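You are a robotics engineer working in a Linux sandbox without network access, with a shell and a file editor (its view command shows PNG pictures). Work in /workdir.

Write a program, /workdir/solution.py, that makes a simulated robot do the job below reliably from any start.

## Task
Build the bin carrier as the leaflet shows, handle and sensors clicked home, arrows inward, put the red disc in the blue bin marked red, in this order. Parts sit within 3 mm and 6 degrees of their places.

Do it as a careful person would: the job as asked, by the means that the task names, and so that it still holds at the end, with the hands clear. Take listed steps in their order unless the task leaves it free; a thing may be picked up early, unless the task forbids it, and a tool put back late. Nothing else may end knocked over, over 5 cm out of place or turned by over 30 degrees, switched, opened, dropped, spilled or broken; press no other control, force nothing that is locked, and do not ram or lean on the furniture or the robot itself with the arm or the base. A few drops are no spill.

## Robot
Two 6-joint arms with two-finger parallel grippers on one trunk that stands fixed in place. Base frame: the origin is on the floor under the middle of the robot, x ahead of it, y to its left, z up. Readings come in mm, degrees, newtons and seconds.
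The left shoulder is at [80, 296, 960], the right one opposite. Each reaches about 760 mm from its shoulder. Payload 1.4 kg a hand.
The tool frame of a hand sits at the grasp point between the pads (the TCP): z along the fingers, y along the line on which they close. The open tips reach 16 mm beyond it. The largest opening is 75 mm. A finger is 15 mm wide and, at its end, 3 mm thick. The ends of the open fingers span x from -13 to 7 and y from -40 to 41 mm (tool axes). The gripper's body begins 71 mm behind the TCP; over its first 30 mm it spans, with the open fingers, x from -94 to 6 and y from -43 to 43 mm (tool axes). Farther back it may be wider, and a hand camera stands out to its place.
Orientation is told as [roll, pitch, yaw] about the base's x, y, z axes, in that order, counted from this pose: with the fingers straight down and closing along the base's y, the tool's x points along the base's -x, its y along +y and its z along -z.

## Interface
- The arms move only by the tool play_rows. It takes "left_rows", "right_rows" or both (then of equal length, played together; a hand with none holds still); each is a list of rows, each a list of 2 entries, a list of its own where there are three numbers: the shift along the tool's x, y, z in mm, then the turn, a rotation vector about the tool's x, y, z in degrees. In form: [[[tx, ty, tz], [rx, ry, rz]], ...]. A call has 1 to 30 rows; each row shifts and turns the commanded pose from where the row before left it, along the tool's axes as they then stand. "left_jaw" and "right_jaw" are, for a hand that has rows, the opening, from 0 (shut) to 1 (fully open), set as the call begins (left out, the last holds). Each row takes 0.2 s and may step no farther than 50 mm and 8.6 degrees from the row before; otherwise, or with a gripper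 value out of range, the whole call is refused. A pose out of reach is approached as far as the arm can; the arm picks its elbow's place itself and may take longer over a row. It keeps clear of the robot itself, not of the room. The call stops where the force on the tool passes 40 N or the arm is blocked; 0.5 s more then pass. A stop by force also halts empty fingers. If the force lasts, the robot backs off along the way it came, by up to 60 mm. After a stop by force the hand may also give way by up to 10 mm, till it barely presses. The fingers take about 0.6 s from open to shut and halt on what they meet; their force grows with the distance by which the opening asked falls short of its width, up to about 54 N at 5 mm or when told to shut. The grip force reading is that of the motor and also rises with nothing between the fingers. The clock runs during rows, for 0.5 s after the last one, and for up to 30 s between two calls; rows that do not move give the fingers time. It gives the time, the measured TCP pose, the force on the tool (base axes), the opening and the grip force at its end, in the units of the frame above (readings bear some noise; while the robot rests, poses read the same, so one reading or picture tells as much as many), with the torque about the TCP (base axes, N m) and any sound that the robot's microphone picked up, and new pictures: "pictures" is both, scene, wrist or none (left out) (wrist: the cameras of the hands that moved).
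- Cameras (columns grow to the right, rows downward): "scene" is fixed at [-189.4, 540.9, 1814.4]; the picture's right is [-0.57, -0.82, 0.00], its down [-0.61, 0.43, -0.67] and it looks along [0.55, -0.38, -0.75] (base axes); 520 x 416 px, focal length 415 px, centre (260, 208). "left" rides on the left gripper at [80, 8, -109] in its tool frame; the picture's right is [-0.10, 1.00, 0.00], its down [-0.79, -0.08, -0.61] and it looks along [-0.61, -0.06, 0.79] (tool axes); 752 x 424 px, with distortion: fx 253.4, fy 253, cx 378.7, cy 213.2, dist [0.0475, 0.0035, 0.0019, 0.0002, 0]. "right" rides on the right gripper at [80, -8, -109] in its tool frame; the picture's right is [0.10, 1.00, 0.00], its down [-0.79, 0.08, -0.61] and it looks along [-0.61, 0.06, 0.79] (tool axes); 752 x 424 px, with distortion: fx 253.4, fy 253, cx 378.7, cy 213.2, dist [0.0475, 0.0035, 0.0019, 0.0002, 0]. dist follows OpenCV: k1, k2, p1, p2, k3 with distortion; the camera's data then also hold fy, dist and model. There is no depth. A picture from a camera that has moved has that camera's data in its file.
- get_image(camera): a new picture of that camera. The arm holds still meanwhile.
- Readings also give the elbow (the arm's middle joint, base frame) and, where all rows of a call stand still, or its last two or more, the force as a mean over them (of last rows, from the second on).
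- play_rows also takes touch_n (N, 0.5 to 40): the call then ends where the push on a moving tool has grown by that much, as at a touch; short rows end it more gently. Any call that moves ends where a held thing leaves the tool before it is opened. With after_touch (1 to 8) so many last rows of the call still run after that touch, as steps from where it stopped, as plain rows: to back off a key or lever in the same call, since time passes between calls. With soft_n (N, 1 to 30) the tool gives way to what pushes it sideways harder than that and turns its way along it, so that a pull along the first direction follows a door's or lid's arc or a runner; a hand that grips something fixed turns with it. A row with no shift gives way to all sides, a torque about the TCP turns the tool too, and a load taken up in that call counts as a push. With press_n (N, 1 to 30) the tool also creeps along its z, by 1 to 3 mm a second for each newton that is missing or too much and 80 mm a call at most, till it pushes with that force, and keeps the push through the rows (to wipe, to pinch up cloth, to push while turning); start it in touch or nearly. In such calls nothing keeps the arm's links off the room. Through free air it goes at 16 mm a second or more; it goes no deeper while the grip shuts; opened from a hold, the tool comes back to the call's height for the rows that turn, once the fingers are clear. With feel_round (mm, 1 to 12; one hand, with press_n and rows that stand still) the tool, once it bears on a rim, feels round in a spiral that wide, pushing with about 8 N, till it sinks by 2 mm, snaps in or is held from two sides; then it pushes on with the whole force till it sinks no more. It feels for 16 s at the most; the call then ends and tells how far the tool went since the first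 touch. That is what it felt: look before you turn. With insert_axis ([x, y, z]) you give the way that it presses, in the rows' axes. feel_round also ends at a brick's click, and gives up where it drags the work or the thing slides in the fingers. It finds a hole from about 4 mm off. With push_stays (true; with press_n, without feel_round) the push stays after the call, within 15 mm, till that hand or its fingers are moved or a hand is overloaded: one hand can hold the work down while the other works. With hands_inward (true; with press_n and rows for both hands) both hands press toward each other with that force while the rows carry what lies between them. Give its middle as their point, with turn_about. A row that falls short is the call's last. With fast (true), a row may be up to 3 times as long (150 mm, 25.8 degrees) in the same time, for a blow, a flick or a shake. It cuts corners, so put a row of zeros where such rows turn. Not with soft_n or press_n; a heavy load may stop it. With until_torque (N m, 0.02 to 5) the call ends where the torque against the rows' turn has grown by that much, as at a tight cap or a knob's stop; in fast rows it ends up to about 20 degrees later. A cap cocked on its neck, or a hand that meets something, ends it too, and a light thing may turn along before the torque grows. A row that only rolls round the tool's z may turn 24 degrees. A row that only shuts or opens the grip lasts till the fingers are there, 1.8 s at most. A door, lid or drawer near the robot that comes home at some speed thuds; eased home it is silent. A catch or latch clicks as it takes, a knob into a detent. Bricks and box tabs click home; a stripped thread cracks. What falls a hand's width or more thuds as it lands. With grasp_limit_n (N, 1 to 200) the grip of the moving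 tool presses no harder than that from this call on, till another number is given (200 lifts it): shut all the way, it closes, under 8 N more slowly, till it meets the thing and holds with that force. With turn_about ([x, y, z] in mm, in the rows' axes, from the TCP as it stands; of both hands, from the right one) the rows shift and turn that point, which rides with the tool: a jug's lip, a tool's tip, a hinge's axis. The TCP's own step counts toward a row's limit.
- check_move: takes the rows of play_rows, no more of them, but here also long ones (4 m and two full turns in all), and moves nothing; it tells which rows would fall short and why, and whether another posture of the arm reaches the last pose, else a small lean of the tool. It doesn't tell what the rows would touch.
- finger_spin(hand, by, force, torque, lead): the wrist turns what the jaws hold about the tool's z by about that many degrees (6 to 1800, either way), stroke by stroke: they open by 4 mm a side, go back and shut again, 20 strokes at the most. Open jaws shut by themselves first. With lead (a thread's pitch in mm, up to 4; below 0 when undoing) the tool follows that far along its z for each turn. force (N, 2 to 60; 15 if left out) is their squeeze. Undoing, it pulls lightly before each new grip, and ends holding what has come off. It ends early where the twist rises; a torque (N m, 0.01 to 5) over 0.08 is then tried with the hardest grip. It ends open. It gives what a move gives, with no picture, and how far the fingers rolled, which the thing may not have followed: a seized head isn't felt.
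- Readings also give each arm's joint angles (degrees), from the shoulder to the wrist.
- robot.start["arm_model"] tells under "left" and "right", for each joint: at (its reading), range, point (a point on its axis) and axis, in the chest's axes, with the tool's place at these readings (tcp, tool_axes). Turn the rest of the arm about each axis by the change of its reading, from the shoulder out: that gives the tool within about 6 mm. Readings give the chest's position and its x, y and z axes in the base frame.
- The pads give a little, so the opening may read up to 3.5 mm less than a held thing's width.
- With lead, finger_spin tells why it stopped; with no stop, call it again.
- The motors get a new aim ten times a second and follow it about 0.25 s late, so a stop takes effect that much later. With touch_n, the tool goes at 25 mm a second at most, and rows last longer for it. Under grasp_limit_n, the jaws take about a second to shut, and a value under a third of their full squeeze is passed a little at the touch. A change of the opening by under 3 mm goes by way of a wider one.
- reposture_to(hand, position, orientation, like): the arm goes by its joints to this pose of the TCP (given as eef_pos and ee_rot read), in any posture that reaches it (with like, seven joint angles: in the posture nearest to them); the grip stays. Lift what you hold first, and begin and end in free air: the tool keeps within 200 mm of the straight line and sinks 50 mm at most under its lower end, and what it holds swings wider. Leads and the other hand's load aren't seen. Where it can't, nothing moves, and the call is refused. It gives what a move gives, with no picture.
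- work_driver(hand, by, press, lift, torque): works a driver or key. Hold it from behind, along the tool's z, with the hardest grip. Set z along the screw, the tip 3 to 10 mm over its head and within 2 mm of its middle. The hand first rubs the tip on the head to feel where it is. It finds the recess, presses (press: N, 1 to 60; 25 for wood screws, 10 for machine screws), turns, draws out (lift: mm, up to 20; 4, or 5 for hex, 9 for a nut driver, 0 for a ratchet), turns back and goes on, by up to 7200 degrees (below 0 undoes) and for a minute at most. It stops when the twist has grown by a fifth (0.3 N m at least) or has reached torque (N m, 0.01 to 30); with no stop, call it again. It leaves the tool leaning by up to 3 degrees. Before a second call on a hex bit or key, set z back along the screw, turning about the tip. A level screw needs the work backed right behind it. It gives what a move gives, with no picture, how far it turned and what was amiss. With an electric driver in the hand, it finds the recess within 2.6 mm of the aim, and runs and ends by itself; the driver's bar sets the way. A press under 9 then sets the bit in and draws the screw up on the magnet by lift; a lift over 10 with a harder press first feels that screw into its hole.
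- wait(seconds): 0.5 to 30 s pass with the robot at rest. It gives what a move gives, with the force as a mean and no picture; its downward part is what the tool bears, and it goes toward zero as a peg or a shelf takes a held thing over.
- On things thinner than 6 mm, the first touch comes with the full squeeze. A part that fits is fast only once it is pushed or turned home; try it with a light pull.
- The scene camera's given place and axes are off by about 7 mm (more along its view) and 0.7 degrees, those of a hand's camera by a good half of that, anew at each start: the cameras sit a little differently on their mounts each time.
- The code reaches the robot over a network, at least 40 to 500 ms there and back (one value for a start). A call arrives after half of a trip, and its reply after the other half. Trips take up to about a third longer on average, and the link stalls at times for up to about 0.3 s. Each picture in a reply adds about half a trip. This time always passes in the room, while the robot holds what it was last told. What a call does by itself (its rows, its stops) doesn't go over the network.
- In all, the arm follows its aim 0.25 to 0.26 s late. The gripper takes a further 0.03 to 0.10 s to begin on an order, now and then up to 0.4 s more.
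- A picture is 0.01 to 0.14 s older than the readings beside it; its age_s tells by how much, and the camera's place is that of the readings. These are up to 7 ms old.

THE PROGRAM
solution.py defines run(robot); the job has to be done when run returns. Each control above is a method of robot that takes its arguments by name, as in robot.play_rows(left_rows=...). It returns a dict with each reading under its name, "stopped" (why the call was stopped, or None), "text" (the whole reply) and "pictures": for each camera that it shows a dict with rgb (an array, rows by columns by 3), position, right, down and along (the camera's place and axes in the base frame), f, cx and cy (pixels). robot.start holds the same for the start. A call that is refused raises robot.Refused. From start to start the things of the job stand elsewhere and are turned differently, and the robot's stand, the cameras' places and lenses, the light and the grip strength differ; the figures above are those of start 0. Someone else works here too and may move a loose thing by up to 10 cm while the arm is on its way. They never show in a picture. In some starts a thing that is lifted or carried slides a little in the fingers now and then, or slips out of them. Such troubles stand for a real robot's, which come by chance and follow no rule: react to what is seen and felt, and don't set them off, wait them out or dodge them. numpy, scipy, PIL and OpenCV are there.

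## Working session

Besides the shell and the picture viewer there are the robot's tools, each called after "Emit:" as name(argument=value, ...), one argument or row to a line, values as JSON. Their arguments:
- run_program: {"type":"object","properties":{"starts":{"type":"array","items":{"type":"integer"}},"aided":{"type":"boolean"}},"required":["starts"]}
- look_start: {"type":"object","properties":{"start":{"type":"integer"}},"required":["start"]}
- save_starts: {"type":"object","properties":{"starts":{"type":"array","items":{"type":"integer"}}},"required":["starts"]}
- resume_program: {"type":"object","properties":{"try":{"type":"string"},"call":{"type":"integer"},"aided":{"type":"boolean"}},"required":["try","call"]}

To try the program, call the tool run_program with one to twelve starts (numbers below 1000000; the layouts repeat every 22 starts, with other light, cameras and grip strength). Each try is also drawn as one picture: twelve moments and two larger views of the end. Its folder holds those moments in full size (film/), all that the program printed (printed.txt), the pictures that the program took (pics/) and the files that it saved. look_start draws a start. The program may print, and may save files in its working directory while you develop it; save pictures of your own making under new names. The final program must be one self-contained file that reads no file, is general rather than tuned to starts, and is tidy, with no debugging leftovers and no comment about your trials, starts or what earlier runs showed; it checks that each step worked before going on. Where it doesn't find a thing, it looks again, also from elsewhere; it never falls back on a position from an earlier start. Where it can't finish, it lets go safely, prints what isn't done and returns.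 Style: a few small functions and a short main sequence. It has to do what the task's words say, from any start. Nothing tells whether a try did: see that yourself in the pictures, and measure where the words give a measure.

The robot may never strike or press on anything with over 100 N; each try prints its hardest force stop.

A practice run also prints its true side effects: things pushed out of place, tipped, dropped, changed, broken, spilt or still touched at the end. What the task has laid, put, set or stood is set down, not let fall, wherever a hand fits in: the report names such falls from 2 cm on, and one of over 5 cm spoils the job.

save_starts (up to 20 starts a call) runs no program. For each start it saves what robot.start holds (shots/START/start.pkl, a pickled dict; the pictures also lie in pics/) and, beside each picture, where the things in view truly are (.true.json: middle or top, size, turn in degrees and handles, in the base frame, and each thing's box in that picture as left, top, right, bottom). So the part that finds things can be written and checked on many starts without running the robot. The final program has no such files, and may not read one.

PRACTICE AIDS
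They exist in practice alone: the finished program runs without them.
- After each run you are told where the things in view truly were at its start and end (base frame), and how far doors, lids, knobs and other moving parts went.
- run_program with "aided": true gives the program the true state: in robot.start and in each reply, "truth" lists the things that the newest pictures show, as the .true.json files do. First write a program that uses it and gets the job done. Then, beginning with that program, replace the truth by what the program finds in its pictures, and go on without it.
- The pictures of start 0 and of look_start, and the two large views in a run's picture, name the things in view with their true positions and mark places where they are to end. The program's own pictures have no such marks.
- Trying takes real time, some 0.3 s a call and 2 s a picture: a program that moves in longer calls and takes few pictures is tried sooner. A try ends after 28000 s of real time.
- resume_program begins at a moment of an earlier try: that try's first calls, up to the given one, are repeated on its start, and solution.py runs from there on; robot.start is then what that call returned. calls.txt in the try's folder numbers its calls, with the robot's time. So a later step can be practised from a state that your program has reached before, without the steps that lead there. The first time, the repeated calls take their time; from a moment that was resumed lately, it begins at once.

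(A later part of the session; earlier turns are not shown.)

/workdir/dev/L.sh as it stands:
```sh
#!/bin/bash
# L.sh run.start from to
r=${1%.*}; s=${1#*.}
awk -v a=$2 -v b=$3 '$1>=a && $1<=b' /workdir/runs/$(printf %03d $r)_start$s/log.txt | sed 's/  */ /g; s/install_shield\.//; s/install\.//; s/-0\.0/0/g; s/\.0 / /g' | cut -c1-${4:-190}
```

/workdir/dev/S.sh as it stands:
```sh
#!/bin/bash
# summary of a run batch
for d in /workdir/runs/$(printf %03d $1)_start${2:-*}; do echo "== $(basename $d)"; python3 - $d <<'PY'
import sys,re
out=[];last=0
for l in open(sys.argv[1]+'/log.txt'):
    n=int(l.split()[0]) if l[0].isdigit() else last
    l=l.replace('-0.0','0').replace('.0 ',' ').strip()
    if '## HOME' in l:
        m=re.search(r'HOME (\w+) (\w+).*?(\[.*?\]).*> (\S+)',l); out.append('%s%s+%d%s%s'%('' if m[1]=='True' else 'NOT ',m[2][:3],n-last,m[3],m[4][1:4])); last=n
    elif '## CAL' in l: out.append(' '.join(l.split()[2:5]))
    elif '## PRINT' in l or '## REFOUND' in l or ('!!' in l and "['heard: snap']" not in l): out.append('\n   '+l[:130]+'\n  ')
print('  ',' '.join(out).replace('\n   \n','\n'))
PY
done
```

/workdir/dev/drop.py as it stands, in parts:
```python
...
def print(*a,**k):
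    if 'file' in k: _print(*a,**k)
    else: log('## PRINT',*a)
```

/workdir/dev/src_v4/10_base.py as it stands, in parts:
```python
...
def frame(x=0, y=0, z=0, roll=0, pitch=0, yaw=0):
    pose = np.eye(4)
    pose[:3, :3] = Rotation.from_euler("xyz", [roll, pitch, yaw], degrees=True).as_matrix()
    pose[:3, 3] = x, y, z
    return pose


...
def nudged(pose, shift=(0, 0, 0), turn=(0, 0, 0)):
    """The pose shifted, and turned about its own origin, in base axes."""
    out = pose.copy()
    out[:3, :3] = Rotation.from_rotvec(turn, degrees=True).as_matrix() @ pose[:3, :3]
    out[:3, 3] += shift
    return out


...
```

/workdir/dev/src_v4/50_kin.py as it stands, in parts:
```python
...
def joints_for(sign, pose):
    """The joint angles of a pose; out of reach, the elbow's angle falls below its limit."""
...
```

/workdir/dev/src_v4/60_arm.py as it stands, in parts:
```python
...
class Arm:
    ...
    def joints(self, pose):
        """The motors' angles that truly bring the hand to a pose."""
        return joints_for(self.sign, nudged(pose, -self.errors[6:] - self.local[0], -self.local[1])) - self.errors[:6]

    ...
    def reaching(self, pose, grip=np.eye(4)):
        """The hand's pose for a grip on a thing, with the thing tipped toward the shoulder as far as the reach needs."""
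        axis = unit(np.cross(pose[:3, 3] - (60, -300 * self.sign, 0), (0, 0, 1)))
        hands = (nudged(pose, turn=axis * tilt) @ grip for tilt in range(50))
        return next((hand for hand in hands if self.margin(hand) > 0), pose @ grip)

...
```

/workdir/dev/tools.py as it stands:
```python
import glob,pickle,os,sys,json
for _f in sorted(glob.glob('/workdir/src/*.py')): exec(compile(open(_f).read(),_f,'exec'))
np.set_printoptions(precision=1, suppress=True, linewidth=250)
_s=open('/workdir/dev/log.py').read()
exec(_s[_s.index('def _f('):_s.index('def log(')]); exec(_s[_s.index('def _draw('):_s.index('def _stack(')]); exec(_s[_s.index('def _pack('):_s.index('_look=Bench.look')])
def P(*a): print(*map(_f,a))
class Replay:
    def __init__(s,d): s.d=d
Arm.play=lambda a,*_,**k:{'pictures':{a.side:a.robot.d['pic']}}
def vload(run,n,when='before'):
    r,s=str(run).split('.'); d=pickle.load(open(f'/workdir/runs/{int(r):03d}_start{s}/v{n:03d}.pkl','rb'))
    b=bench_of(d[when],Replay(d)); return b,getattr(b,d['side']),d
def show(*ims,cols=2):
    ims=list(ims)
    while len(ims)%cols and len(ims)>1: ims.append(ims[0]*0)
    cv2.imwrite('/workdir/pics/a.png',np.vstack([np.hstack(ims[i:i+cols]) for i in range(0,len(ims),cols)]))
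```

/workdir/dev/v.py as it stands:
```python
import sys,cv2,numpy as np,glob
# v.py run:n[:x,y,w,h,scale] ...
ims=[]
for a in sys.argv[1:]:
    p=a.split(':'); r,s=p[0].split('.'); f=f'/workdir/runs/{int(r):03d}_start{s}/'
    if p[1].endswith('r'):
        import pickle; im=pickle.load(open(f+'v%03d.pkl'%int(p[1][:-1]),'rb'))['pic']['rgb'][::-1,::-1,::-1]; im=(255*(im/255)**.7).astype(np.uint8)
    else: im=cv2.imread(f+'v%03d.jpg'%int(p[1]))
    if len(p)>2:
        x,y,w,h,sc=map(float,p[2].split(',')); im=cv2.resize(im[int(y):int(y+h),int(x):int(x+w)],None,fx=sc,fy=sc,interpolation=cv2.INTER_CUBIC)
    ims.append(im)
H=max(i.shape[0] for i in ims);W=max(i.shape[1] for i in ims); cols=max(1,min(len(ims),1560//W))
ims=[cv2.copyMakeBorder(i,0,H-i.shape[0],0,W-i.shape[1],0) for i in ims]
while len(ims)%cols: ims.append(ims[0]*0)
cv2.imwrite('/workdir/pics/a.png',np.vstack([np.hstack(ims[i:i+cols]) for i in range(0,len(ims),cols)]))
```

Emit:
run_program(
  starts=[8,19,18,3],
  aided=true,
)

```text
start 8: the program ran to its end; ended at 672 s after 410 calls; force stops 0; side effects: none; picture: runs/020_start8/film.png
truly, at the start (base frame, mm): carrier plate middle [456.0, 1.0, 876.0], turned -89.0 degrees; bin guide middle [407.0, -267.0, 866.0], turned -88.0 degrees; bin guide middle [409.0, -319.0, 866.0], turned -88.0 degrees; bin guide middle [411.0, -371.0, 866.0], turned -88.0 degrees; bin guide middle [413.0, -423.0, 866.0], turned -88.0 degrees; splash shield middle [553.0, 435.0, 906.0], turned -87.0 degrees; carrier bin middle [427.0, 566.0, 895.0], turned -87.0 degrees; carrier bin middle [435.0, 429.0, 895.0], turned -87.0 degrees; carrier bin middle [443.0, 292.0, 895.0], turned -87.0 degrees; bin sensor middle [369.0, -482.0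, 865.0], turned -88.0 degrees; bin sensor middle [415.0, -480.0, 865.0], turned -88.0 degrees; bin sensor middle [461.0, -478.0, 865.0], turned -88.0 degrees; pull handle middle [420.0, -600.0, 876.0], turned 2.0 degrees; red disc middle [418.0, -544.0, 890.0], turned 92.0 degrees; guide parts tray middle [413.0, -432.0, 869.0], turned -88.0 degrees; top machine drawer middle [429.0, -545.0, 692.0], slid to 0.0 (shut 0.0, open 360.0)
truly, at the end (base frame, mm): carrier plate middle [405.0, -6.0, 876.0], turned -89.0 degrees; bin guide middle [413.0, 180.0, 872.0], turned -89.0 degrees; bin guide middle [414.0, 56.0, 872.0], turned -89.0 degrees; bin guide middle [416.0, -68.0, 872.0], turned -89.0 degrees; bin guide middle [417.0, -192.0, 872.0], turned 91.0 degrees; splash shield middle [493.0, -5.0, 912.0], turned 91.0 degrees; carrier bin middle [440.0, 567.0, 895.0], turned -88.0 degrees; carrier bin middle [445.0, 430.0, 895.0], turned -88.0 degrees; carrier bin middle [451.0, 293.0, 895.0], turned -88.0 degrees; bin sensor middle [369.0, -482.0, 865.0], turned -88.0 degrees; bin sensor middle [415.0, -480.0, 865.0], turned -88.0 degrees; bin sensor middle [461.0, -478.0, 865.0], turned -88.0 degrees; pull handle middle [420.0, -600.0, 876.0], turned 2.0 degrees; red disc middle [418.0, -544.0, 890.0], turned 92.0 degrees; guide parts tray middle [413.0, -432.0, 869.0], turned -88.0 degrees; bin kit tray middle [476.0, 431.0, 866.0], turned -88.0 degrees
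truly, parts that move: top machine drawer slides from 0 (shut) to 360 (open) mm: 0 at the start, 0 to 0 on the way, 0 at the end; second cupboard door turns from 0 (shut) to 110 (open) degrees: 0 at the start, 0 to 0 on the way, 0 at the end; bin drawer slides from 0 (shut) to 170 (open) mm: 0 at the start, 0 to 0 on the way, 0 at the end

start 19: the program ran to its end; ended at 604 s after 412 calls; force stops 0; side effects: none; picture: runs/020_start19/film.png
truly, at the start (base frame, mm): carrier plate middle [460.0, -18.0, 876.0], turned -88.0 degrees; bin guide middle [384.0, -277.0, 866.0], turned -87.0 degrees; bin guide middle [387.0, -329.0, 866.0], turned -87.0 degrees; bin guide middle [391.0, -381.0, 866.0], turned -87.0 degrees; bin guide middle [394.0, -433.0, 866.0], turned -87.0 degrees; splash shield middle [561.0, 411.0, 906.0], turned -94.0 degrees; carrier bin middle [453.0, 556.0, 895.0], turned -94.0 degrees; carrier bin middle [444.0, 420.0, 895.0], turned -94.0 degrees; carrier bin middle [434.0, 283.0, 895.0], turned -94.0 degrees; bin sensor middle [351.0, -492.0, 865.0], turned -87.0 degrees; bin sensor middle [397.0, -489.0, 865.0], turned -87.0 degrees; bin sensor middle [443.0, -487.0, 865.0], turned -87.0 degrees; pull handle middle [405.0, -609.0, 876.0], turned 3.0 degrees; red disc middle [401.0, -553.0, 890.0], turned 93.0 degrees; blue bin marked red top [461.0, 556.0, 859.0], turned -94.0 degrees; guide parts tray middle [394.0, -442.0, 869.0], turned -87.0 degrees
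truly, at the end (base frame, mm): carrier plate middle [407.0, -15.0, 876.0], turned -90.0 degrees; bin guide middle [415.0, 171.0, 872.0], turned 90.0 degrees; bin guide middle [416.0, 47.0, 872.0], turned 90.0 degrees; bin guide middle [417.0, -77.0, 872.0], turned -90.0 degrees; bin guide middle [418.0, -201.0, 872.0], turned -90.0 degrees; splash shield middle [494.0, -14.0, 912.0], turned 90.0 degrees; carrier bin middle [473.0, 555.0, 895.0], turned -95.0 degrees; carrier bin middle [461.0, 421.0, 895.0], turned -96.0 degrees; carrier bin middle [424.0, 313.0, 897.0], turned -104.0 degrees; bin sensor middle [349.0, -501.0, 865.0], turned -88.0 degrees; bin sensor middle [395.0, -499.0, 865.0], turned -88.0 degrees; bin sensor middle [441.0, -498.0, 865.0], turned -88.0 degrees; pull handle middle [399.0, -619.0, 876.0], turned 2.0 degrees; red disc middle [397.0, -563.0, 890.0], turned 92.0 degrees; blue bin marked red top [480.0, 555.0, 859.0], turned -95.0 degrees; guide parts tray middle [394.0, -451.0, 869.0], turned -88.0 degrees

start 18: the program ran to its end; ended at 856 s after 457 calls; force stops 0; side effects: none; picture: runs/020_start18/film.png
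truly, at the start (base frame, mm): carrier plate middle [506.0, -10.0, 876.0], turned -98.0 degrees; bin guide middle [394.0, -296.0, 866.0], turned -90.0 degrees; bin guide middle [394.0, -348.0, 866.0], turned -90.0 degrees; bin guide middle [394.0, -400.0, 866.0], turned -90.0 degrees; bin guide middle [394.0, -452.0, 866.0], turned -90.0 degrees; splash shield middle [567.0, 437.0, 906.0], turned -88.0 degrees; carrier bin middle [443.0, 569.0, 895.0], turned -88.0 degrees; carrier bin middle [449.0, 432.0, 895.0], turned -88.0 degrees; carrier bin middle [455.0, 295.0, 895.0], turned -88.0 degrees; bin sensor middle [348.0, -509.0, 865.0], turned -90.0 degrees; bin sensor middle [394.0, -509.0, 865.0], turned -90.0 degrees; bin sensor middle [440.0, -509.0, 865.0], turned -90.0 degrees; pull handle middle [393.0, -629.0, 876.0], turned 0.0 degrees; red disc middle [394.0, -573.0, 890.0], turned 90.0 degrees; blue bin marked red top [451.0, 569.0, 859.0], turned -88.0 degrees; guide parts tray middle [394.0, -461.0, 869.0], turned -90.0 degrees
truly, at the end (base frame, mm): carrier plate middle [396.0, -10.0, 876.0], turned -90.0 degrees; bin guide middle [406.0, 176.0, 872.0], turned -90.0 degrees; bin guide middle [405.0, 52.0, 872.0], turned 90.0 degrees; bin guide middle [405.0, -72.0, 872.0], turned 90.0 degrees; bin guide middle [406.0, -196.0, 872.0], turned -90.0 degrees; splash shield middle [484.0, -10.0, 912.0], turned 90.0 degrees; carrier bin middle [446.0, 570.0, 895.0], turned -89.0 degrees; carrier bin middle [448.0, 434.0, 895.0], turned -89.0 degrees; carrier bin middle [452.0, 297.0, 895.0], turned -89.0 degrees; bin sensor middle [348.0, -509.0, 865.0], turned -90.0 degrees; bin sensor middle [394.0, -509.0, 865.0], turned -90.0 degrees;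 bin sensor middle [440.0, -509.0, 865.0], turned -90.0 degrees; pull handle middle [393.0, -629.0, 876.0], turned 0.0 degrees; red disc middle [394.0, -573.0, 890.0], turned 90.0 degrees; blue bin marked red top [454.0, 570.0, 859.0], turned -89.0 degrees; guide parts tray middle [394.0, -461.0, 869.0], turned -90.0 degrees

start 3: the program ran to its end; ended at 673 s after 428 calls; force stops 0; side effects: none; picture: runs/020_start3/film.png
truly, at the start (base frame, mm): carrier plate middle [483.0, -11.0, 876.0], turned -97.0 degrees; bin guide middle [385.0, -274.0, 866.0], turned -89.0 degrees; bin guide middle [386.0, -326.0, 866.0], turned -89.0 degrees; bin guide middle [387.0, -378.0, 866.0], turned -89.0 degrees; bin guide middle [387.0, -430.0, 866.0], turned -89.0 degrees; splash shield middle [557.0, 435.0, 906.0], turned -89.0 degrees; carrier bin middle [438.0, 571.0, 895.0], turned -89.0 degrees; carrier bin middle [439.0, 434.0, 895.0], turned -89.0 degrees; carrier bin middle [440.0, 297.0, 895.0], turned -89.0 degrees; bin sensor middle [342.0, -487.0, 865.0], turned -89.0 degrees; bin sensor middle [388.0, -487.0, 865.0], turned -89.0 degrees; bin sensor middle [434.0, -486.0, 865.0], turned -89.0 degrees; pull handle middle [390.0, -607.0, 876.0], turned 1.0 degrees; red disc middle [389.0, -551.0, 890.0], turned 91.0 degrees; blue bin marked red top [445.0, 571.0, 859.0], turned -89.0 degrees; guide parts tray middle [387.0, -439.0, 869.0], turned -89.0 degrees
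truly, at the end (base frame, mm): carrier plate middle [388.0, -12.0, 876.0], turned -90.0 degrees; bin guide middle [397.0, 174.0, 872.0], turned 90.0 degrees; bin guide middle [398.0, 50.0, 872.0], turned -90.0 degrees; bin guide middle [399.0, -198.0, 872.0], turned -90.0 degrees; bin guide middle [398.0, -74.0, 872.0], turned -90.0 degrees; splash shield middle [476.0, -12.0, 912.0], turned 90.0 degrees; carrier bin middle [436.0, 572.0, 895.0], turned -90.0 degrees; carrier bin middle [436.0, 435.0, 895.0], turned -90.0 degrees; carrier bin middle [436.0, 298.0, 895.0], turned -90.0 degrees; bin sensor middle [342.0, -488.0, 865.0], turned -89.0 degrees; bin sensor middle [388.0, -487.0, 865.0], turned -89.0 degrees; bin sensor middle [434.0, -486.0, 865.0], turned -89.0 degrees; pull handle middle [390.0, -607.0, 876.0], turned 1.0 degrees; red disc middle [389.0, -551.0, 890.0], turned 91.0 degrees; blue bin marked red top [444.0, 572.0, 859.0], turned -90.0 degrees; guide parts tray middle [387.0, -439.0, 869.0], turned -89.0 degrees
```

```bash
cd /workdir; dev/S.sh 20 | grep -v 'test drop' | grep -v '!! None' | cut -c1-150 | grep -v 'left the tool'
```

```text
== 020_start18
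   CAL 7.8 54 
   87 ## REFOUND guide <422.3 -53.7 864.5 -5.9 -5.4 -0.4> 0.56/130
   107 ## PRINT Trying again: the guide lay on its side
   113 ## REFOUND guide <384.1 -12.3 860.9 -0.5 0.6 -88.4> 0.88/163
   132 ## REFOUND guide <403.6 84.3 867.5 -0.5 -7.4 -48.0> 0.94/169
   gui+155[-0.6 0.3 0].97 
   174 ## REFOUND guide <445.8 -238.2 850.5 -0.4 2.1 5.0> 0.75/98
   192 ## PRINT Trying again: the guide lay on its side
   197 ## REFOUND guide <407.2 -32.7 860.3 1.7 -0.6 -1.6> 0.90/159
   216 ## REFOUND guide <408.2 23.4 861 -0.4 -0.1 -1.4> 0.83/150
   NOT gui+63[3.4 -28.1 -2.1].64 gui+23[-0.5 0 -0.1].97 
   259 ## REFOUND guide <424.3 -240.6 851.2 -0.4 0.6 -9.8> 0.91/134
   278 ## PRINT Trying again: the guide lay on its side
   283 ## REFOUND guide <388.5 -134 861.5 0.2 0.4 -90.1> 0.91/161
   302 ## REFOUND guide <405.4 -121.5 859.8 -0.7 0.1 18.2> 0.90/117
   NOT gui+63[2 -45 0.4].66 
   322 ## PRINT Trying again: the guide lay on its side
   327 ## REFOUND guide <385.7 -137 862.4 1.4 0.6 -88.6> 0.97/173
   gui+47[-0.4 0 -0.1].97 
   368 ## REFOUND guide <403.4 -238.9 851.5 -2 1 -8.3> 0.98/154
   NOT gui+19[1.5 -39.8 -12.2].98 gui+25[0 -0.1 0.1].95 shi+61[0 0 0.2].72
== 020_start19
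   CAL 7 54 
   85 ## REFOUND guide <384.6 -250.4 856.3 19.1 -1.8 3.1> 0.98/143
   102 ## REFOUND guide <407.7 -60.2 859.3 7.3 -1 0.8> 0.94/166
   123 ## REFOUND guide <406 165.9 860.4 -0.9 -0.4 -0.2> 0.95/169
   gui+125[-0.6 0.2 0.1].91 
   146 ## REFOUND guide <445.5 -268 856.8 4.6 7 36.3> 0.94/169
   166 ## REFOUND guide <452.3 -125.3 866.8 -0.1 -4.7 26.5> 0.96/170
   gui+72[-0.4 0.3 -0.1].94 
   216 ## REFOUND guide <416.3 -136.6 863.1 -10.3 -4.8 0.1> 0.93/169
   235 ## REFOUND guide <411.8 -115 857.7 12.6 -2.5 -0.6> 0.86/167
   NOT gui+40[5.1 -38.2 0.0].85 gui+27[-0.2 -0.5 -0.1].95 
   282 ## REFOUND guide <408.4 -254 859.6 -0.3 -0.3 6.2> 0.96/156
   NOT gui+20[5 -48.6 -2.6].92 
   306 ## REFOUND guide <413 -235.8 849.7 -19.2 -2.3 2.2> 0.79/111
   NOT gui+24[10 -33.6 -9.0].80 gui+34[-0.5 0.1 0].96 shi+69[-0.5 0.5 0.1].79
== 020_start3
   CAL 5.4 54 
   78 ## REFOUND guide <410.6 -37 861.2 -1.2 -1.8 0.3> 0.88/148
   101 ## PRINT Trying again: the guide lay on its side
   107 ## REFOUND guide <420.2 -9.9 865.9 -0.6 -4.5 23.2> 0.96/117
   127 ## PRINT Trying again: the guide lay on its side
   132 ## REFOUND guide <409.2 9.6 860.2 -0.2 -0.2 0.3> 0.80/146
   150 ## REFOUND guide <396.2 31.1 857.2 -13.3 -1.7 0.9> 0.73/134
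   gui+173[-0.7 0.4 -0.1].97 
   192 ## REFOUND guide <452.5 -55.3 866.2 1.5 -5.3 -12.5> 0.69/149
   210 ## REFOUND guide <440.5 -43.3 865.7 2 -5 -11.2> 0.92/168
   gui+60[-0.5 -0.3 -0.1].98 
   253 ## REFOUND guide <427.1 -226.5 854.9 -25.1 0.4 -0.3> 0.72/135
   271 ## REFOUND guide <423.1 -284.7 858.2 0.7 -2.4 -0.7> 0.98/144
   gui+61[-0.5 -0.2 -0.1].98 NOT gui+2[23.3 -33.6 -7.2].76 
   317 ## REFOUND guide <405.8 -223.3 849.8 0.9 -2.3 -0.6> 0.85/133
   NOT gui+23[0.5 -30 -12.4].86 
   339 ## PRINT Trying again: the guide lay on its side
   344 ## REFOUND guide <407.3 -152.2 860.6 1 -0.5 0.3> 0.95/172
   NOT gui+27[2.6 41.4 -1.7].96 gui+23[-0.3 -0.3 -0.1].96 shi+58[-0.4 -0.1 0.1].65
== 020_start8
   CAL 4.2 54 
   82 ## REFOUND guide <420.3 -45.5 860.9 -4.1 -6.1 0.1> 0.67/137
   101 ## PRINT Trying again: the guide lay on its side
   107 ## REFOUND guide <381.1 -3.2 860.5 -0.6 0.6 -90.3> 0.89/162
   126 ## REFOUND guide <395.2 66.3 860.2 1.4 -0.5 -58.5> 0.91/170
   gui+149[-0.1 0.5 0].74 
   168 ## REFOUND guide <422.8 -266.5 854.1 -6.7 -3.4 0.3> 0.98/118
   185 ## REFOUND guide <435.5 -12.5 864.6 0.7 -5.4 -0.8> 0.88/160
   gui+59[-0.5 -0.1 -0.1].65 
   226 ## REFOUND guide <399.6 -355.4 852 -8.4 -2.2 4.5> 0.98/124
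   243 ## REFOUND guide <415.2 -288.9 857.7 0.3 -2.2 -5.9> 0.98/139
   gui+60[-0.4 -0.2 -0.1].91 
   285 ## REFOUND guide <409.8 -288.3 856.3 -0.3 -2.7 5.7> 0.98/149
   302 ## REFOUND guide <406.9 -260.4 855.3 2.9 -0.3 10.0> 0.90/133
   319 ## PRINT Trying again: the guide lay on its side
   324 ## REFOUND guide <403.6 -154.7 858.4 -0.4 -1.1 -2.1> 0.94/121
   NOT gui+58[-0.8 40.8 -2.0].75 gui+22[-0.5 -0.3 -0.1].96 shi+61[-0.2 0 0].68
```

```bash
cd /workdir && cat dev/moves.py; python3 dev/moves.py 20.19 2>&1 | cut -c1-200 | grep -v 'bin guide' | head -40
```

```text
import glob,pickle,sys,re,numpy as np
for r in sys.argv[1:]:
  for D in sorted(glob.glob(f'/workdir/runs/{int(r):03d}_start*')):
    seen=[]; log=open(D+'/log.txt').read().split('\n'); out=[]; first=None
    for f in sorted(glob.glob(D+'/v*.pkl')):
        n=int(f[-7:-4]); d=pickle.load(open(f,'rb')); T=d['truth']
        if not T: continue
        T=T['things'] if isinstance(T,dict) else T
        plan=[l for l in log if '## PLAN' in l and int(l.split()[0])<n]
        cur=' '.join(plan[-1].split()[:1]+plan[-1].split()[6:8]) if plan else '-'
        held=any(a['held'] is not None for a in d['before']['arms'])
        for t in T:
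            if 'centre' not in t or 'drawer' in t['name'] or 'door' in t['name']: continue
            c=np.array(t['centre']); same=[p for nm,p in seen if nm==t['name']]
            full={'bin guide':4,'bin sensor':3,'carrier bin':3}.get(t['name'],1)
            if not same or min(np.linalg.norm(c-p) for p in same)>12:
                if len(same)>=full and (abs(c[1])>240 or 'plate' in t['name']) and min(abs(c[2]-p[2]) for p in same[:full])<1.5: out.append(f"{n}:{t['name']}{c}({cur}{' held' if held else ''})")
                seen.append((t['name'],c))
    print(D[-12:],*out)
Traceback (most recent call last):
  File "/workdir/dev/moves.py", line 3, in <module>
    for D in sorted(glob.glob(f'/workdir/runs/{int(r):03d}_start*')):
                                               ~~~^^^
ValueError: invalid literal for int() with base 10: '20.19'
```

```bash
cd /workdir && cat > dev/x.py <<'EOF'
import glob,pickle,sys,numpy as np
r,s=sys.argv[1].split('.'); last=None
for f in sorted(glob.glob(f'/workdir/runs/{int(r):03d}_start{s}/v*.pkl')):
    d=pickle.load(open(f,'rb')); T=d['truth']
    if not T: continue
    T=T['things'] if isinstance(T,dict) else T
    c=[(t['centre'],t['yaw'],t.get('tilt')) for t in T if sys.argv[2] in t['name'] and 'centre' in t and eval(sys.argv[3],dict(zip('xyz',t['centre'])))]
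    if c and c!=last: print(f[-7:-4],d['side'],c); last=c
EOF
python3 dev/x.py 20.19 'carrier bin' 'y<350'; grep -n 'PLAN' runs/020_start19/log.txt | tail -2 | cut -c1-200
```

```text
023 right [([463.0, 291.0, 895.0], -94.0, 0)]
358 left [([408.0, 312.0, 897.0], -103.0, 2)]
365 left [([418.0, 313.0, 897.0], -104.0, 2)]
368 left [([415.0, 315.0, 897.0], -104.0, 2)]
371 left [([434.0, 314.0, 897.0], -104.0, 2)]
374 left [([418.0, 314.0, 897.0], -105.0, 2)]
377 left [([425.0, 313.0, 897.0], -104.0, 2)]
380 left [([424.0, 313.0, 897.0], -104.0, 2)]
370:308 ## PLAN t=449 cpu=62 0.3 right guide [<-7.0 0.0 21.0 0.0 -15.0 0.0> 22] <413.5 -239.1 853.2 -34.7 -1.5 1.5> <403.7 -205.4 862.1 -0.0 0.0 -0.3>
406:342 ## PLAN t=497 cpu=66 0 left shield [<0.0 -70.0 62.0 0.0 15.0 -90.0> 3] <550.6 405.5 856.0 -0.1 -0.0 -4.8> <482.6 -19.8 862.0 0.0 -0.0 179.7>
```

```bash
cd /workdir && python3 dev/x.py 20.19 'carrier bin' 'y>350' | cut -c1-200;python3 dev/x.py 20.19 'shield' 'y>-350' | cut -c1-200; dev/L.sh 20.19 342 385
```

```text
023 right [([453.0, 556.0, 895.0], -94.0, 0), ([444.0, 420.0, 895.0], -94.0, 0)]
358 left [([453.0, 556.0, 895.0], -94.0, 0), ([443.0, 421.0, 895.0], -95.0, 0)]
365 left [([465.0, 556.0, 895.0], -95.0, 0), ([454.0, 422.0, 895.0], -96.0, 0)]
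368 left [([464.0, 557.0, 895.0], -95.0, 0), ([452.0, 423.0, 895.0], -96.0, 0)]
371 left [([482.0, 556.0, 895.0], -95.0, 0), ([471.0, 421.0, 895.0], -96.0, 0)]
374 left [([469.0, 556.0, 895.0], -95.0, 0), ([456.0, 422.0, 895.0], -97.0, 0)]
377 left [([474.0, 555.0, 895.0], -95.0, 0), ([462.0, 421.0, 895.0], -96.0, 0)]
380 left [([473.0, 555.0, 895.0], -95.0, 0), ([461.0, 421.0, 895.0], -96.0, 0)]
023 right [([561.0, 411.0, 906.0], -94.0, 0)]
358 left [([560.0, 411.0, 906.0], -94.0, 0)]
365 left [([572.0, 411.0, 906.0], -95.0, 0)]
368 left [([569.0, 411.0, 906.0], -95.0, 1)]
371 left [([586.0, 412.0, 918.0], -95.0, 4)]
374 left [([571.0, 410.0, 923.0], -95.0, 3)]
377 left [([577.0, 410.0, 930.0], -95.0, 5)]
380 left [([572.0, 411.0, 937.0], -95.0, 4)]
383 left [([564.0, 409.0, 948.0], -95.0, 6)]
386 left [([562.0, 410.0, 1008.0], -95.0, 11)]
392 left [([492.0, -9.0, 978.0], 91.0, 4)]
398 left [([494.0, -13.0, 956.0], 91.0, 0)]
404 left [([494.0, -14.0, 938.0], 90.0, 1)]
411 left [([494.0, -14.0, 912.0], 90.0, 0)]
342 look r local [-4.9 0.2 0.3 0.1 -0.2 -0.1] pl:0.93/887 se:0.95/101 G:0.27/32 sh:0.44/16 gu:0.96/170
342 ## HOME True guide [-0.5 0.1 0] <10.1 -185.9 0 0 0 -0.4> 0.96/170
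342 ## PLAN t=497 cpu=66 0 left shield [<0 -70 62 0 15 -90.0> 3] <550.6 405.5 856 -0.1 0 -4.8> <482.6 -19.8 862 0 0 179.7>
343 carry.park.travel r <273.7 -326 999.9 -0.8 -9.9 0.2> w 33.2 F [0 0.4 -0.3]
344 pick.pinch.jaw l <271 331.6 998.3 0.1 -10.2 0.0> w 33 F [0.6 0.1 -0.2]
345 pick.pinch.travel l <553.4 337.1 990.4 8.3 15.1 -92.0> w 33 F [-2.1 0.5 -1.9]
346 look l local [-3.3 -2.2 -3.7 -1.2 0.3 0.2] pl:0.92/66 G:0.76/133 W:0.56/118 sh:0.00/97
347 pinch.settle.move l <551.3 336 979.7 6.6 15.2 -92.6> w 33 F [-11.2 2 -4.0]
348 pinch.settle.move l <561.6 334.2 981.9 8.4 15.2 -92.3> w 33 F [-9.4 3.1 -5.4]
349 pinch.settle.move l <557.3 335.2 977.7 7.2 15.3 -92.7> w 33 F [3.7 -0.5 0.3]
350 pinch.settle.move l <557.9 335.3 979 7.4 15.2 -92.6> w 33 F [-3.3 1.1 -2.8]
351 pinch.settle.move l <553.2 336.8 977.3 6.4 15.4 -93.1> w 33 F [-11 1.9 -5.1]
352 pinch.settle.move l <553 341.2 943.7 3.8 17.3 -93.5> w 32.8 F [0.3 -0.4 5.2]
353 pinch.settle.move l <546.1 335.5 916.6 0.7 14.6 -94.9> w 33 F [-5.3 0 2.3]
354 pinch.settle.move l <541.7 335 910.6 -1.5 13.9 -95.0> w 33 F [-9.9 0.7 -0.1]
355 pinch.settle.move l <542.3 332.8 912.1 -1 14.1 -94.7> w 33 F [5.4 -1.3 2.7]
356 pinch.settle.move l <543.9 334.1 912.9 -0.6 14.3 -94.9> w 33 F [5.2 -2.1 3.2]
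357 pick.pinch.jaw l <545.7 334 912.3 0.1 14.3 -94.6> w 2.8 F [1.5 0 1.7]
358 look l local [-4.3 -3 8.8 -2.2 -2.9 1.0] pl:0.33/14 G:0.03/10 W:0.71/70 sh:0.00/67
359 lift_shield.settle.move l <547 334.6 925.5 1.5 13.6 -93.2> w 2.8 F [-13.5 1.6 -5.3] off [70.6 426.8 -5.2 -2.2 0.2 176.7]
360 lift_shield.settle.move l <548.8 333.5 926.4 2 13.6 -93.1> w 2.8 F [-0.9 1 -2.4] off [73 425.7 -4.3 -2.9 0.2 176.7]
361 lift_shield.settle.move l <550.3 331.7 926.7 2.1 13.6 -93.6> w 2.8 F [13.4 -1 -0.6] off [75.3 423.8 -4 -3.1 0.2 176.1]
362 lift_shield.settle.move l <549.8 332.5 925.8 1.9 13.6 -93.6> w 2.8 F [-6.9 0.7 -3.2] off [74.5 424.6 -5 -2.8 0.2 176.2]
363 lift_shield.settle.move l <551 332.6 925.3 2.1 13.6 -93.5> w 2.8 F [-16.5 1.5 -5.1] off [75.9 424.7 -5.4 -3.1 0.2 176.2]
364 lift_shield.settle.move l <555.9 332 925.4 2.8 13.6 -93.9> w 2.8 F [-8.7 -0.7 -4.8] off [82.3 423.9 -5.3 -4.2 0.3 175.7]
365 look l local [-4.3 -3 8.8 -2.2 -2.9 1.0] pl:0.63/24 G:0.04/12 W:0.18/29 sh:0.00/67 off [82.3 423.9 -5.2 -4.2 0.3 175.7] grip <0 -72.7 68.7 0 13.6 -90.0>
366 lift_shield.settle.move l <555.3 332.6 926.8 2.9 13.6 -93.6> w 2.8 F [6.8 -0.5 -1.6] off [81.5 424.6 -3.9 -4.3 0.3 175.9]
367 lift_shield.settle.move l <552.5 333.6 926.7 2.4 13.6 -94.1> w 2.8 F [13 -2.5 -0.5] off [78.6 425.5 -4 -3.6 0.3 175.6]
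368 look l local [-9.8 -3.7 -0.1 -1 -1.3 1.7] pl:0.17/16 G:0.01/11 W:0.79/80 sh:0.00/67 off [70.1 425.5 -12.1 -1 -1.5 176.2] grip <0 -72.7 68.7 0 13.6 -90.0>
369 lift_shield.settle.move l <562.9 331.5 931.1 5.1 13.8 -92.5> w 2.8 F [-15.5 2.5 -7.4] off [90.9 423.7 0.9 -7.6 0 176.4]
370 lift_shield.settle.move l <564.4 334.7 931.9 5.4 13.6 -92.3> w 2.8 F [13 -2.4 -2.5] off [92.6 426.7 1.6 -8 0.2 176.5]
371 look l local [-3.9 -2.7 1.4 -0.1 -0.4 0.3] pl:0.85/49 W:0.38/49 sh:0.00/67 off [98.9 427.1 3.4 -6.2 -0.9 174.9] grip <0 -72.7 68.7 0 13.6 -90.0>
372 lift_shield.settle.move l <560.4 333.7 938.5 3.5 13.7 -94.5> w 2.8 F [7 -0.8 -2.6] off [88.5 425.5 8 -5.2 0.3 174.9]
373 lift_shield.settle.move l <554.3 331.9 940 2.2 13.6 -94.8> w 2.8 F [13.4 -1.1 -1.3] off [80.9 423.8 9.2 -3.2 0.3 175.0]
374 look l local [-3.9 -2.7 1.4 -0.1 -0.4 0.3] pl:0.49/22 G:0.00/12 W:0.29/56 sh:0.00/67 off [80.7 424.2 8.3 -3.1 0.4 175.0] grip <0 -72.7 68.7 0 13.6 -90.0>
375 lift_shield.settle.move l <560.4 332.8 944.4 4.1 13.5 -93.9> w 2.8 F [-10.5 1.7 -7.8] off [88.8 424.4 13.7 -6 0.5 175.3]
376 lift_shield.settle.move l <560.9 332.8 946.3 4.5 13.5 -93.5> w 2.8 F [0.2 0.6 -4.5] off [89.2 424.6 15.7 -6.7 0.5 175.6]
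377 look l local [0.9 -5.4 1.8 0.3 0.2 -0.7] pl:0.74/43 W:0.39/54 sh:0.00/67 off [94.5 422.3 16.3 -5.6 0 174.7] grip <0 -72.7 68.7 0 13.6 -90.0>
378 lift_shield.settle.move l <566.2 332.1 952.3 4.8 13.5 -93.6> w 2.8 F [3.6 -0.6 -3.8] off [95.1 423.8 21.7 -7.1 0.4 175.4]
379 lift_shield.settle.move l <559.8 332.3 954.3 3.4 13.6 -95.0> w 2.8 F [5.5 -0.8 -2.8] off [88.4 424 23.7 -5 0.3 174.4]
380 look l local [2.9 -3.1 4.1 2 1.6 0.1] pl:0.73/37 W:0.43/76 sh:0.00/67 off [87.3 428.7 27.8 -2.8 -2.3 175.5] grip <0 -72.7 68.7 0 13.6 -90.0>
381 lift_shield.settle.move l <556 333.3 964.5 2.2 13.8 -94.2> w 2.8 F [10.2 -0.9 -0.6] off [82 425.6 34.1 -3.3 -0.1 175.5]
382 lift_shield.settle.move l <553.8 332.4 969.4 2.5 13.4 -94.2> w 2.8 F [6.6 -1.6 -1.9] off [80.2 424.1 38.5 -3.7 0.5 175.4]
383 look l local [-2.3 -2.6 0.4 0.8 1.1 1.0] pl:0.81/37 W:0.42/73 sh:0.00/67 off [74.4 423.4 33 -4.5 2.4 176.3] grip <0 -72.7 68.7 0 13.6 -90.0>
384 lift_shield.settle.move l <550 333 1016.8 9.7 15.2 -92.0> w 2.8 F [0 0.9 -5.5] off [84.1 426.5 89.2 -14.5 -2.1 175.2]
385 lift_shield.settle.move l <546.2 331.2 1021.8 9.7 15.4 -92.3> w 2.8 F [0.1 0 -4.0] off [80.8 424.8 94.5 -14.4 -2.3 174.9]
```

```bash
cd /workdir && for r in 18.19 19.19; do python3 dev/x.py $r 'carrier bin' 'y<350' | head -3| cut -c1-200; done; for d in runs/01[68]_start* runs/020*; do r=$(basename $d | sed 's/^0//; s/_start/./'); echo -n "$r "; python3 dev/x.py $r 'carrier bin' 'y<350' | head -1; done; dev/L.sh 20.19 1 30 150; ls runs/020_start19 | head -20; ls runs/020_start19/film
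```

```text
023 right [([434.0, 283.0, 895.0], -94.0, 0)]
186 left [([433.0, 283.0, 895.0], -94.0, 0)]
200 left [([434.0, 283.0, 895.0], -94.0, 0)]
023 right [([434.0, 283.0, 895.0], -94.0, 0)]
518 left [([450.0, 280.0, 895.0], -93.0, 0)]
521 left [([439.0, 282.0, 895.0], -94.0, 0)]
16.13 023 right [([470.0, 290.0, 895.0], -82.0, 0)]
16.2 023 right [([454.0, 291.0, 895.0], -84.0, 0)]
16.3 023 right [([440.0, 297.0, 895.0], -89.0, 0)]
16.4 023 right [([462.0, 294.0, 895.0], -85.0, 0)]
16.5 023 right [([425.0, 301.0, 895.0], -92.0, 0)]
16.7 023 right [([443.0, 300.0, 895.0], -90.0, 0)]
18.10 023 right [([433.0, 297.0, 895.0], -91.0, 0)]
18.11 023 right [([426.0, 294.0, 895.0], -95.0, 0)]
18.15 023 right [([437.0, 275.0, 895.0], -87.0, 0)]
18.16 023 right [([450.0, 291.0, 895.0], -88.0, 0)]
18.17 023 right [([435.0, 294.0, 895.0], -91.0, 0)]
18.18 023 right [([455.0, 295.0, 895.0], -88.0, 0)]
18.19 023 right [([434.0, 283.0, 895.0], -94.0, 0)]
18.8 023 right [([443.0, 292.0, 895.0], -87.0, 0)]
20.18 023 right [([455.0, 295.0, 895.0], -88.0, 0)]
20.19 023 right [([463.0, 291.0, 895.0], -94.0, 0)]
20.3 023 right [([440.0, 297.0, 895.0], -89.0, 0)]
20.8 023 right [([443.0, 292.0, 895.0], -87.0, 0)]
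1 take_stock.move r <235.7 -591.6 997.7 0.1 -7.5 -0.3> w 75 F [-0.1 -1.1 0.2]
2 take_stock.jaw r <235.8 -591.7 997.7 0.3 -7.9 0> w 0 F [0.9 -0.5 0.3]
3 take_stock.move l <272.8 244.3 997.3 0.1 -7.6 0.1> w 75 F [-2.4 0.6 -2.7]
4 take_stock.jaw l <273 244.7 998.2 0.1 -7.8 0.0> w 0 F [-0.5 -0.3 0.4]
5 calibrate.park.travel l <270.6 330.4 1000.2 0.3 -9.4 -0.1> w 0 F [1 0 0.9]
6 calibrate.sight_plate.move r <420.1 -149.6 976.1 0.5 -10.1 0.2> w 0 F [-5.9 -3.2 -3.0]
8 calibrate.sight_plate.move r <399.4 -40.1 964.4 0.3 -12.3 0.1> w 0 F [4.8 0.9 1.2]
10 calibrate.sight_plate.move r <398.9 -111.5 949.9 -0.4 -7.6 35.3> w 0 F [0.6 0.1 0.8]
12 calibrate.sight_plate.move r <270.1 -199.6 1001.2 0.1 -9.9 0.4> w 0 F [3.6 3.4 2.7]
13 calibrate.park.travel r <272 -330 1000 -0.1 -9.7 0.3> w 0 F [0.7 0.5 0.7]
14 calibrate.sight_plate.move l <418.8 149.7 977.1 -0.2 -9.9 -0.1> w 0 F [-5.3 2.8 -3.3]
16 calibrate.sight_plate.move l <400.6 40.3 961.9 -0.3 -11.8 -0.1> w 0 F [-6.1 4.5 -2.4]
18 calibrate.sight_plate.move l <400.7 109.8 947.2 0.2 -7.4 -35.2> w 0 F [-3.9 1.1 -1.7]
20 calibrate.sight_plate.move l <271.6 198.8 1000.2 -0.2 -9.7 -0.2> w 0 F [0.4 -0.4 -0.7]
20 ## CAL 7 54 [450.9 -22.5 1.5 0.1 0 0 1.4 2.1 -2.5 -5.8 1.9 -0.1 -0.1 0.2 0.1 3.2 0 1.7 5.8 -1.9 -0.1]
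21 survey.park.travel l <269.9 330.2 1002 0.4 -9.5 0.1> w 0 F [0.6 -0.2 0.1]
22 take_stock.survey.travel r <412 -468.9 996.4 -0.1 -11.8 -0.2> w 0 F [-2.7 1.6 -1.1]
23 look r local [0.4 2.4 2.2 0.7 0 -0.1] pl:0.83/249
24 take_stock.survey.travel r <420.8 -548.8 998.4 -0.3 -12 0> w 0 F [-5.2 3.8 -2.3]
25 look r local [1.4 1.6 0.2 1 0 -0.2] pl:0.68/101 gu:0.89/101 gu:0.85/90 gu:0.93/106 gu:0.73/52 se:0.85/97 se:0.82/95 di:0.98/68 ha:0.96/71
26 take_stock.survey.travel r <420.6 -390.3 993 0.4 -11.7 0.0> w 0 F [1.4 -0.7 1.0]
27 look r local [-0.9 1.2 0.9 0.6 -0.3 -0.3] pl:0.85/365 gu:0.98/105 gu:0.96/106 gu:0.86/91 gu:0.92/101 se:0.95/102 se:0.96/102 di:0.97/42 ha:0.98/62
28 take_stock.survey.travel r <359.5 -469.3 992.5 0.2 -11.5 -0.1> w 0 F [1 -0.9 1.3]
29 look r local [-0.1 2.6 1.1 0.7 -0.3 -0.2] pl:0.88/361 gu:0.88/167 gu:0.84/154 gu:0.86/152 gu:0.85/151 se:0.96/102 se:0.99/104 di:0.98/68 ha:0.96/12
30 survey.park.travel r <271.8 -330.6 1000.6 0.2 -10.1 0.2> w 0 F [0.4 -0.9 0.5]
calls.txt
film
film.png
log.txt
pics
printed.txt
solution.py
v023.jpg
v023.pkl
v025.jpg
v025.pkl
v027.jpg
v027.pkl
v029.jpg
v029.pkl
v032.jpg
v032.pkl
v034.jpg
v034.pkl
v037.jpg
00_0s.png
01_23s.png
02_60s.png
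03_82s.png
04_107s.png
05_148s.png
06_188s.png
07_260s.png
08_326s.png
09_404s.png
10_555s.png
11_604s.png
```

```bash
cd /workdir && python3 - <<'EOF'
import pickle,glob
for n in (23,25,27,29,32,34,37,41,346,358):
    try: d=pickle.load(open(f'runs/020_start19/v{n:03d}.pkl','rb'))
    except Exception as e: print(n,'no'); continue
    T=d['truth']; T=T['things'] if isinstance(T,dict) else T
    print(n,[(t['centre'],t['yaw']) for t in T if t['name']=='carrier bin'])
EOF
grep FOUND runs/020_start19/log.txt | head -16 | grep bin; python3 dev/v.py 20.19:32 20.19:34 20.19:346 20.19:358
```

```text
23 [([453.0, 556.0, 895.0], -94.0), ([444.0, 420.0, 895.0], -94.0), ([463.0, 291.0, 895.0], -94.0)]
25 [([453.0, 556.0, 895.0], -94.0), ([444.0, 420.0, 895.0], -94.0), ([463.0, 291.0, 895.0], -94.0)]
27 [([453.0, 556.0, 895.0], -94.0), ([444.0, 420.0, 895.0], -94.0), ([463.0, 291.0, 895.0], -94.0)]
29 [([453.0, 556.0, 895.0], -94.0), ([444.0, 420.0, 895.0], -94.0), ([463.0, 291.0, 895.0], -94.0)]
32 [([453.0, 556.0, 895.0], -94.0), ([444.0, 420.0, 895.0], -94.0), ([463.0, 291.0, 895.0], -94.0)]
34 [([453.0, 556.0, 895.0], -94.0), ([444.0, 420.0, 895.0], -94.0), ([463.0, 291.0, 895.0], -94.0)]
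37 [([453.0, 556.0, 895.0], -94.0), ([444.0, 420.0, 895.0], -94.0), ([463.0, 291.0, 895.0], -94.0)]
41 no
346 [([453.0, 556.0, 895.0], -94.0), ([444.0, 420.0, 895.0], -94.0), ([463.0, 291.0, 895.0], -94.0)]
358 [([453.0, 556.0, 895.0], -94.0), ([443.0, 421.0, 895.0], -95.0), ([408.0, 312.0, 897.0], -103.0)]
34 ## FOUND red bin <444.7 551.9 855.8 -0.0 0.0 -4.0> 0.89
34 ## FOUND green bin <454.0 287.7 856.1 0.0 -0.0 -4.7> 0.74
34 ## FOUND white bin <434.7 415.5 856.2 -0.0 0.0 -4.1> 0.99
```

View /workdir/pics/a.png

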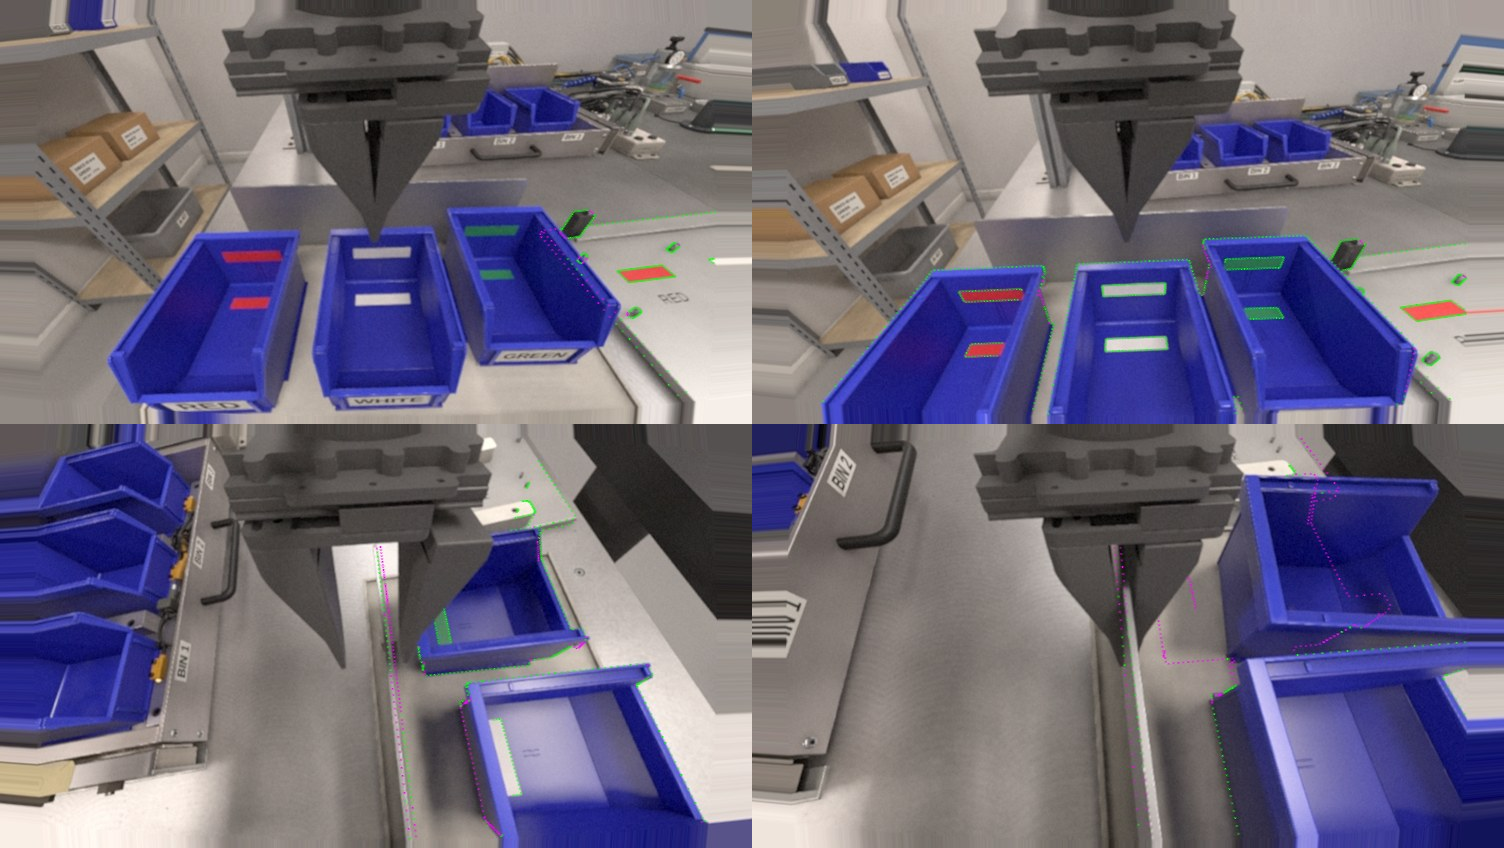

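```bash
cd /workdir && sed -n 358,362p runs/020_start19/calls.txt | cut -c1-400; cat > dev/y.py <<'EOF'
exec(open('/workdir/dev/tools.py').read())
b,arm,d=vload('20.19',365,'before')
stand=frame(550.6,405.5,856,yaw=-4.8)
P('grip',arm.grip,'pose',arm.pose,'read',arm.read,'aim',arm.aim)
P(joints_for(arm.sign,arm.read),joints_for(arm.sign,arm.aim))
for way in (0,5,10,20,30,34):
    P(way,arm.joints(nudged(stand,(-way,0,14),(0,-1.5,0))@arm.grip),arm.joints(nudged(stand,(-way,0,0))@arm.grip),arm.reaching(nudged(stand,(-way,0,0)),arm.grip))
for n in (368,371,374,377,380,383):
    b,arm,d=vload('20.19',n,'before')
    P(n,'pose',arm.pose,'read',arm.read,'aim',arm.aim,joints_for(arm.sign,arm.read),joints_for(arm.sign,arm.aim))
EOF
python3 dev/y.py
```

```text
358 518.3 s play_rows
359 519.8 s play_rows
360 520.6 s play_rows
361 521.3 s play_rows
362 522.1 s play_rows
grip <0.0 -72.7 68.7 0.0 13.6 -90.0> pose <555.9 332.0 925.4 2.8 13.6 -93.9> read <568.8 334.2 919.2 2.8 15.6 -96.6> aim <547.0 341.7 925.2 -4.6 17.5 -101.6>
[6.0 56.3 39.7 81.0 105.5 -91.4] [6.1 55.9 39.7 87.5 107.8 -94.4]
0 [6.1 53.0 42.8 82.3 105.7 -91.5] [6.0 55.7 41.0 82.9 105.6 -91.5] <544.5 333.1 924.7 0.0 13.6 -94.8>
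5 [6.1 50.9 46.6 80.6 105.7 -91.5] [6.1 53.5 45.1 81.1 105.6 -91.5] <539.5 333.1 924.7 0.0 13.6 -94.8>
10 [6.2 49.1 50.0 79.1 105.7 -91.4] [6.1 51.6 48.6 79.5 105.6 -91.4] <534.5 333.1 924.7 0.0 13.6 -94.8>
20 [6.3 45.7 56.0 76.5 105.7 -91.3] [6.3 48.1 54.9 76.7 105.6 -91.3] <524.5 333.1 924.7 0.0 13.6 -94.8>
30 [6.5 42.6 61.3 74.3 105.7 -91.1] [6.4 45.0 60.4 74.4 105.6 -91.1] <514.5 333.1 924.7 0.0 13.6 -94.8>
34 [6.5 41.5 63.2 73.5 105.7 -91.1] [6.5 43.8 62.4 73.5 105.6 -91.1] <510.5 333.1 924.7 0.0 13.6 -94.8>
368 pose <552.5 333.6 926.7 2.4 13.6 -94.1> read <565.4 335.8 920.5 2.4 15.6 -96.8> aim <552.4 341.9 929.3 -0.8 17.9 -97.9> [5.9 55.3 41.2 80.7 105.5 -91.7] [6.0 54.5 41.4 84.3 107.9 -91.7]
371 pose <564.4 334.7 931.9 5.4 13.6 -92.3> read <582.7 337.8 935.8 7.2 14.7 -95.3> aim <556.4 343.1 948.9 0.6 16.8 -98.7> [5.2 56.2 36.0 80.3 104.6 -92.0] [5.5 54.6 36.3 87.5 106.7 -93.6]
374 pose <554.3 331.9 940.0 2.2 13.6 -94.8> read <566.8 333.9 941.8 5.0 13.8 -96.2> aim <548.3 340.9 955.8 1.8 16.0 -96.0> [5.5 53.1 39.9 81.7 103.7 -91.9] [5.6 51.6 40.0 86.4 105.9 -91.0]
377 pose <560.9 332.8 946.3 4.5 13.5 -93.5> read <573.4 334.9 948.7 7.3 13.7 -94.9> aim <559.0 340.5 966.0 4.4 16.1 -95.6> [5.3 53.2 38.3 81.1 103.6 -91.4] [5.5 53.1 34.9 87.3 106.1 -91.4]
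380 pose <559.8 332.3 954.3 3.4 13.6 -95.0> read <567.5 337.1 956.2 6.9 13.5 -95.3> aim <545.7 344.3 972.9 3.4 15.7 -95.1> [5.0 51.5 39.6 81.7 103.4 -91.9] [5.1 49.8 39.3 87.4 105.6 -91.0]
383 pose <553.8 332.4 969.4 2.5 13.4 -94.2> read <559.5 335.0 969.1 7.6 11.7 -95.1> aim <544.7 341.6 984.8 5.2 13.9 -95.6> [4.8 48.3 41.9 82.0 101.6 -91.9] [4.9 47.1 40.8 86.5 103.8 -92.0]
```

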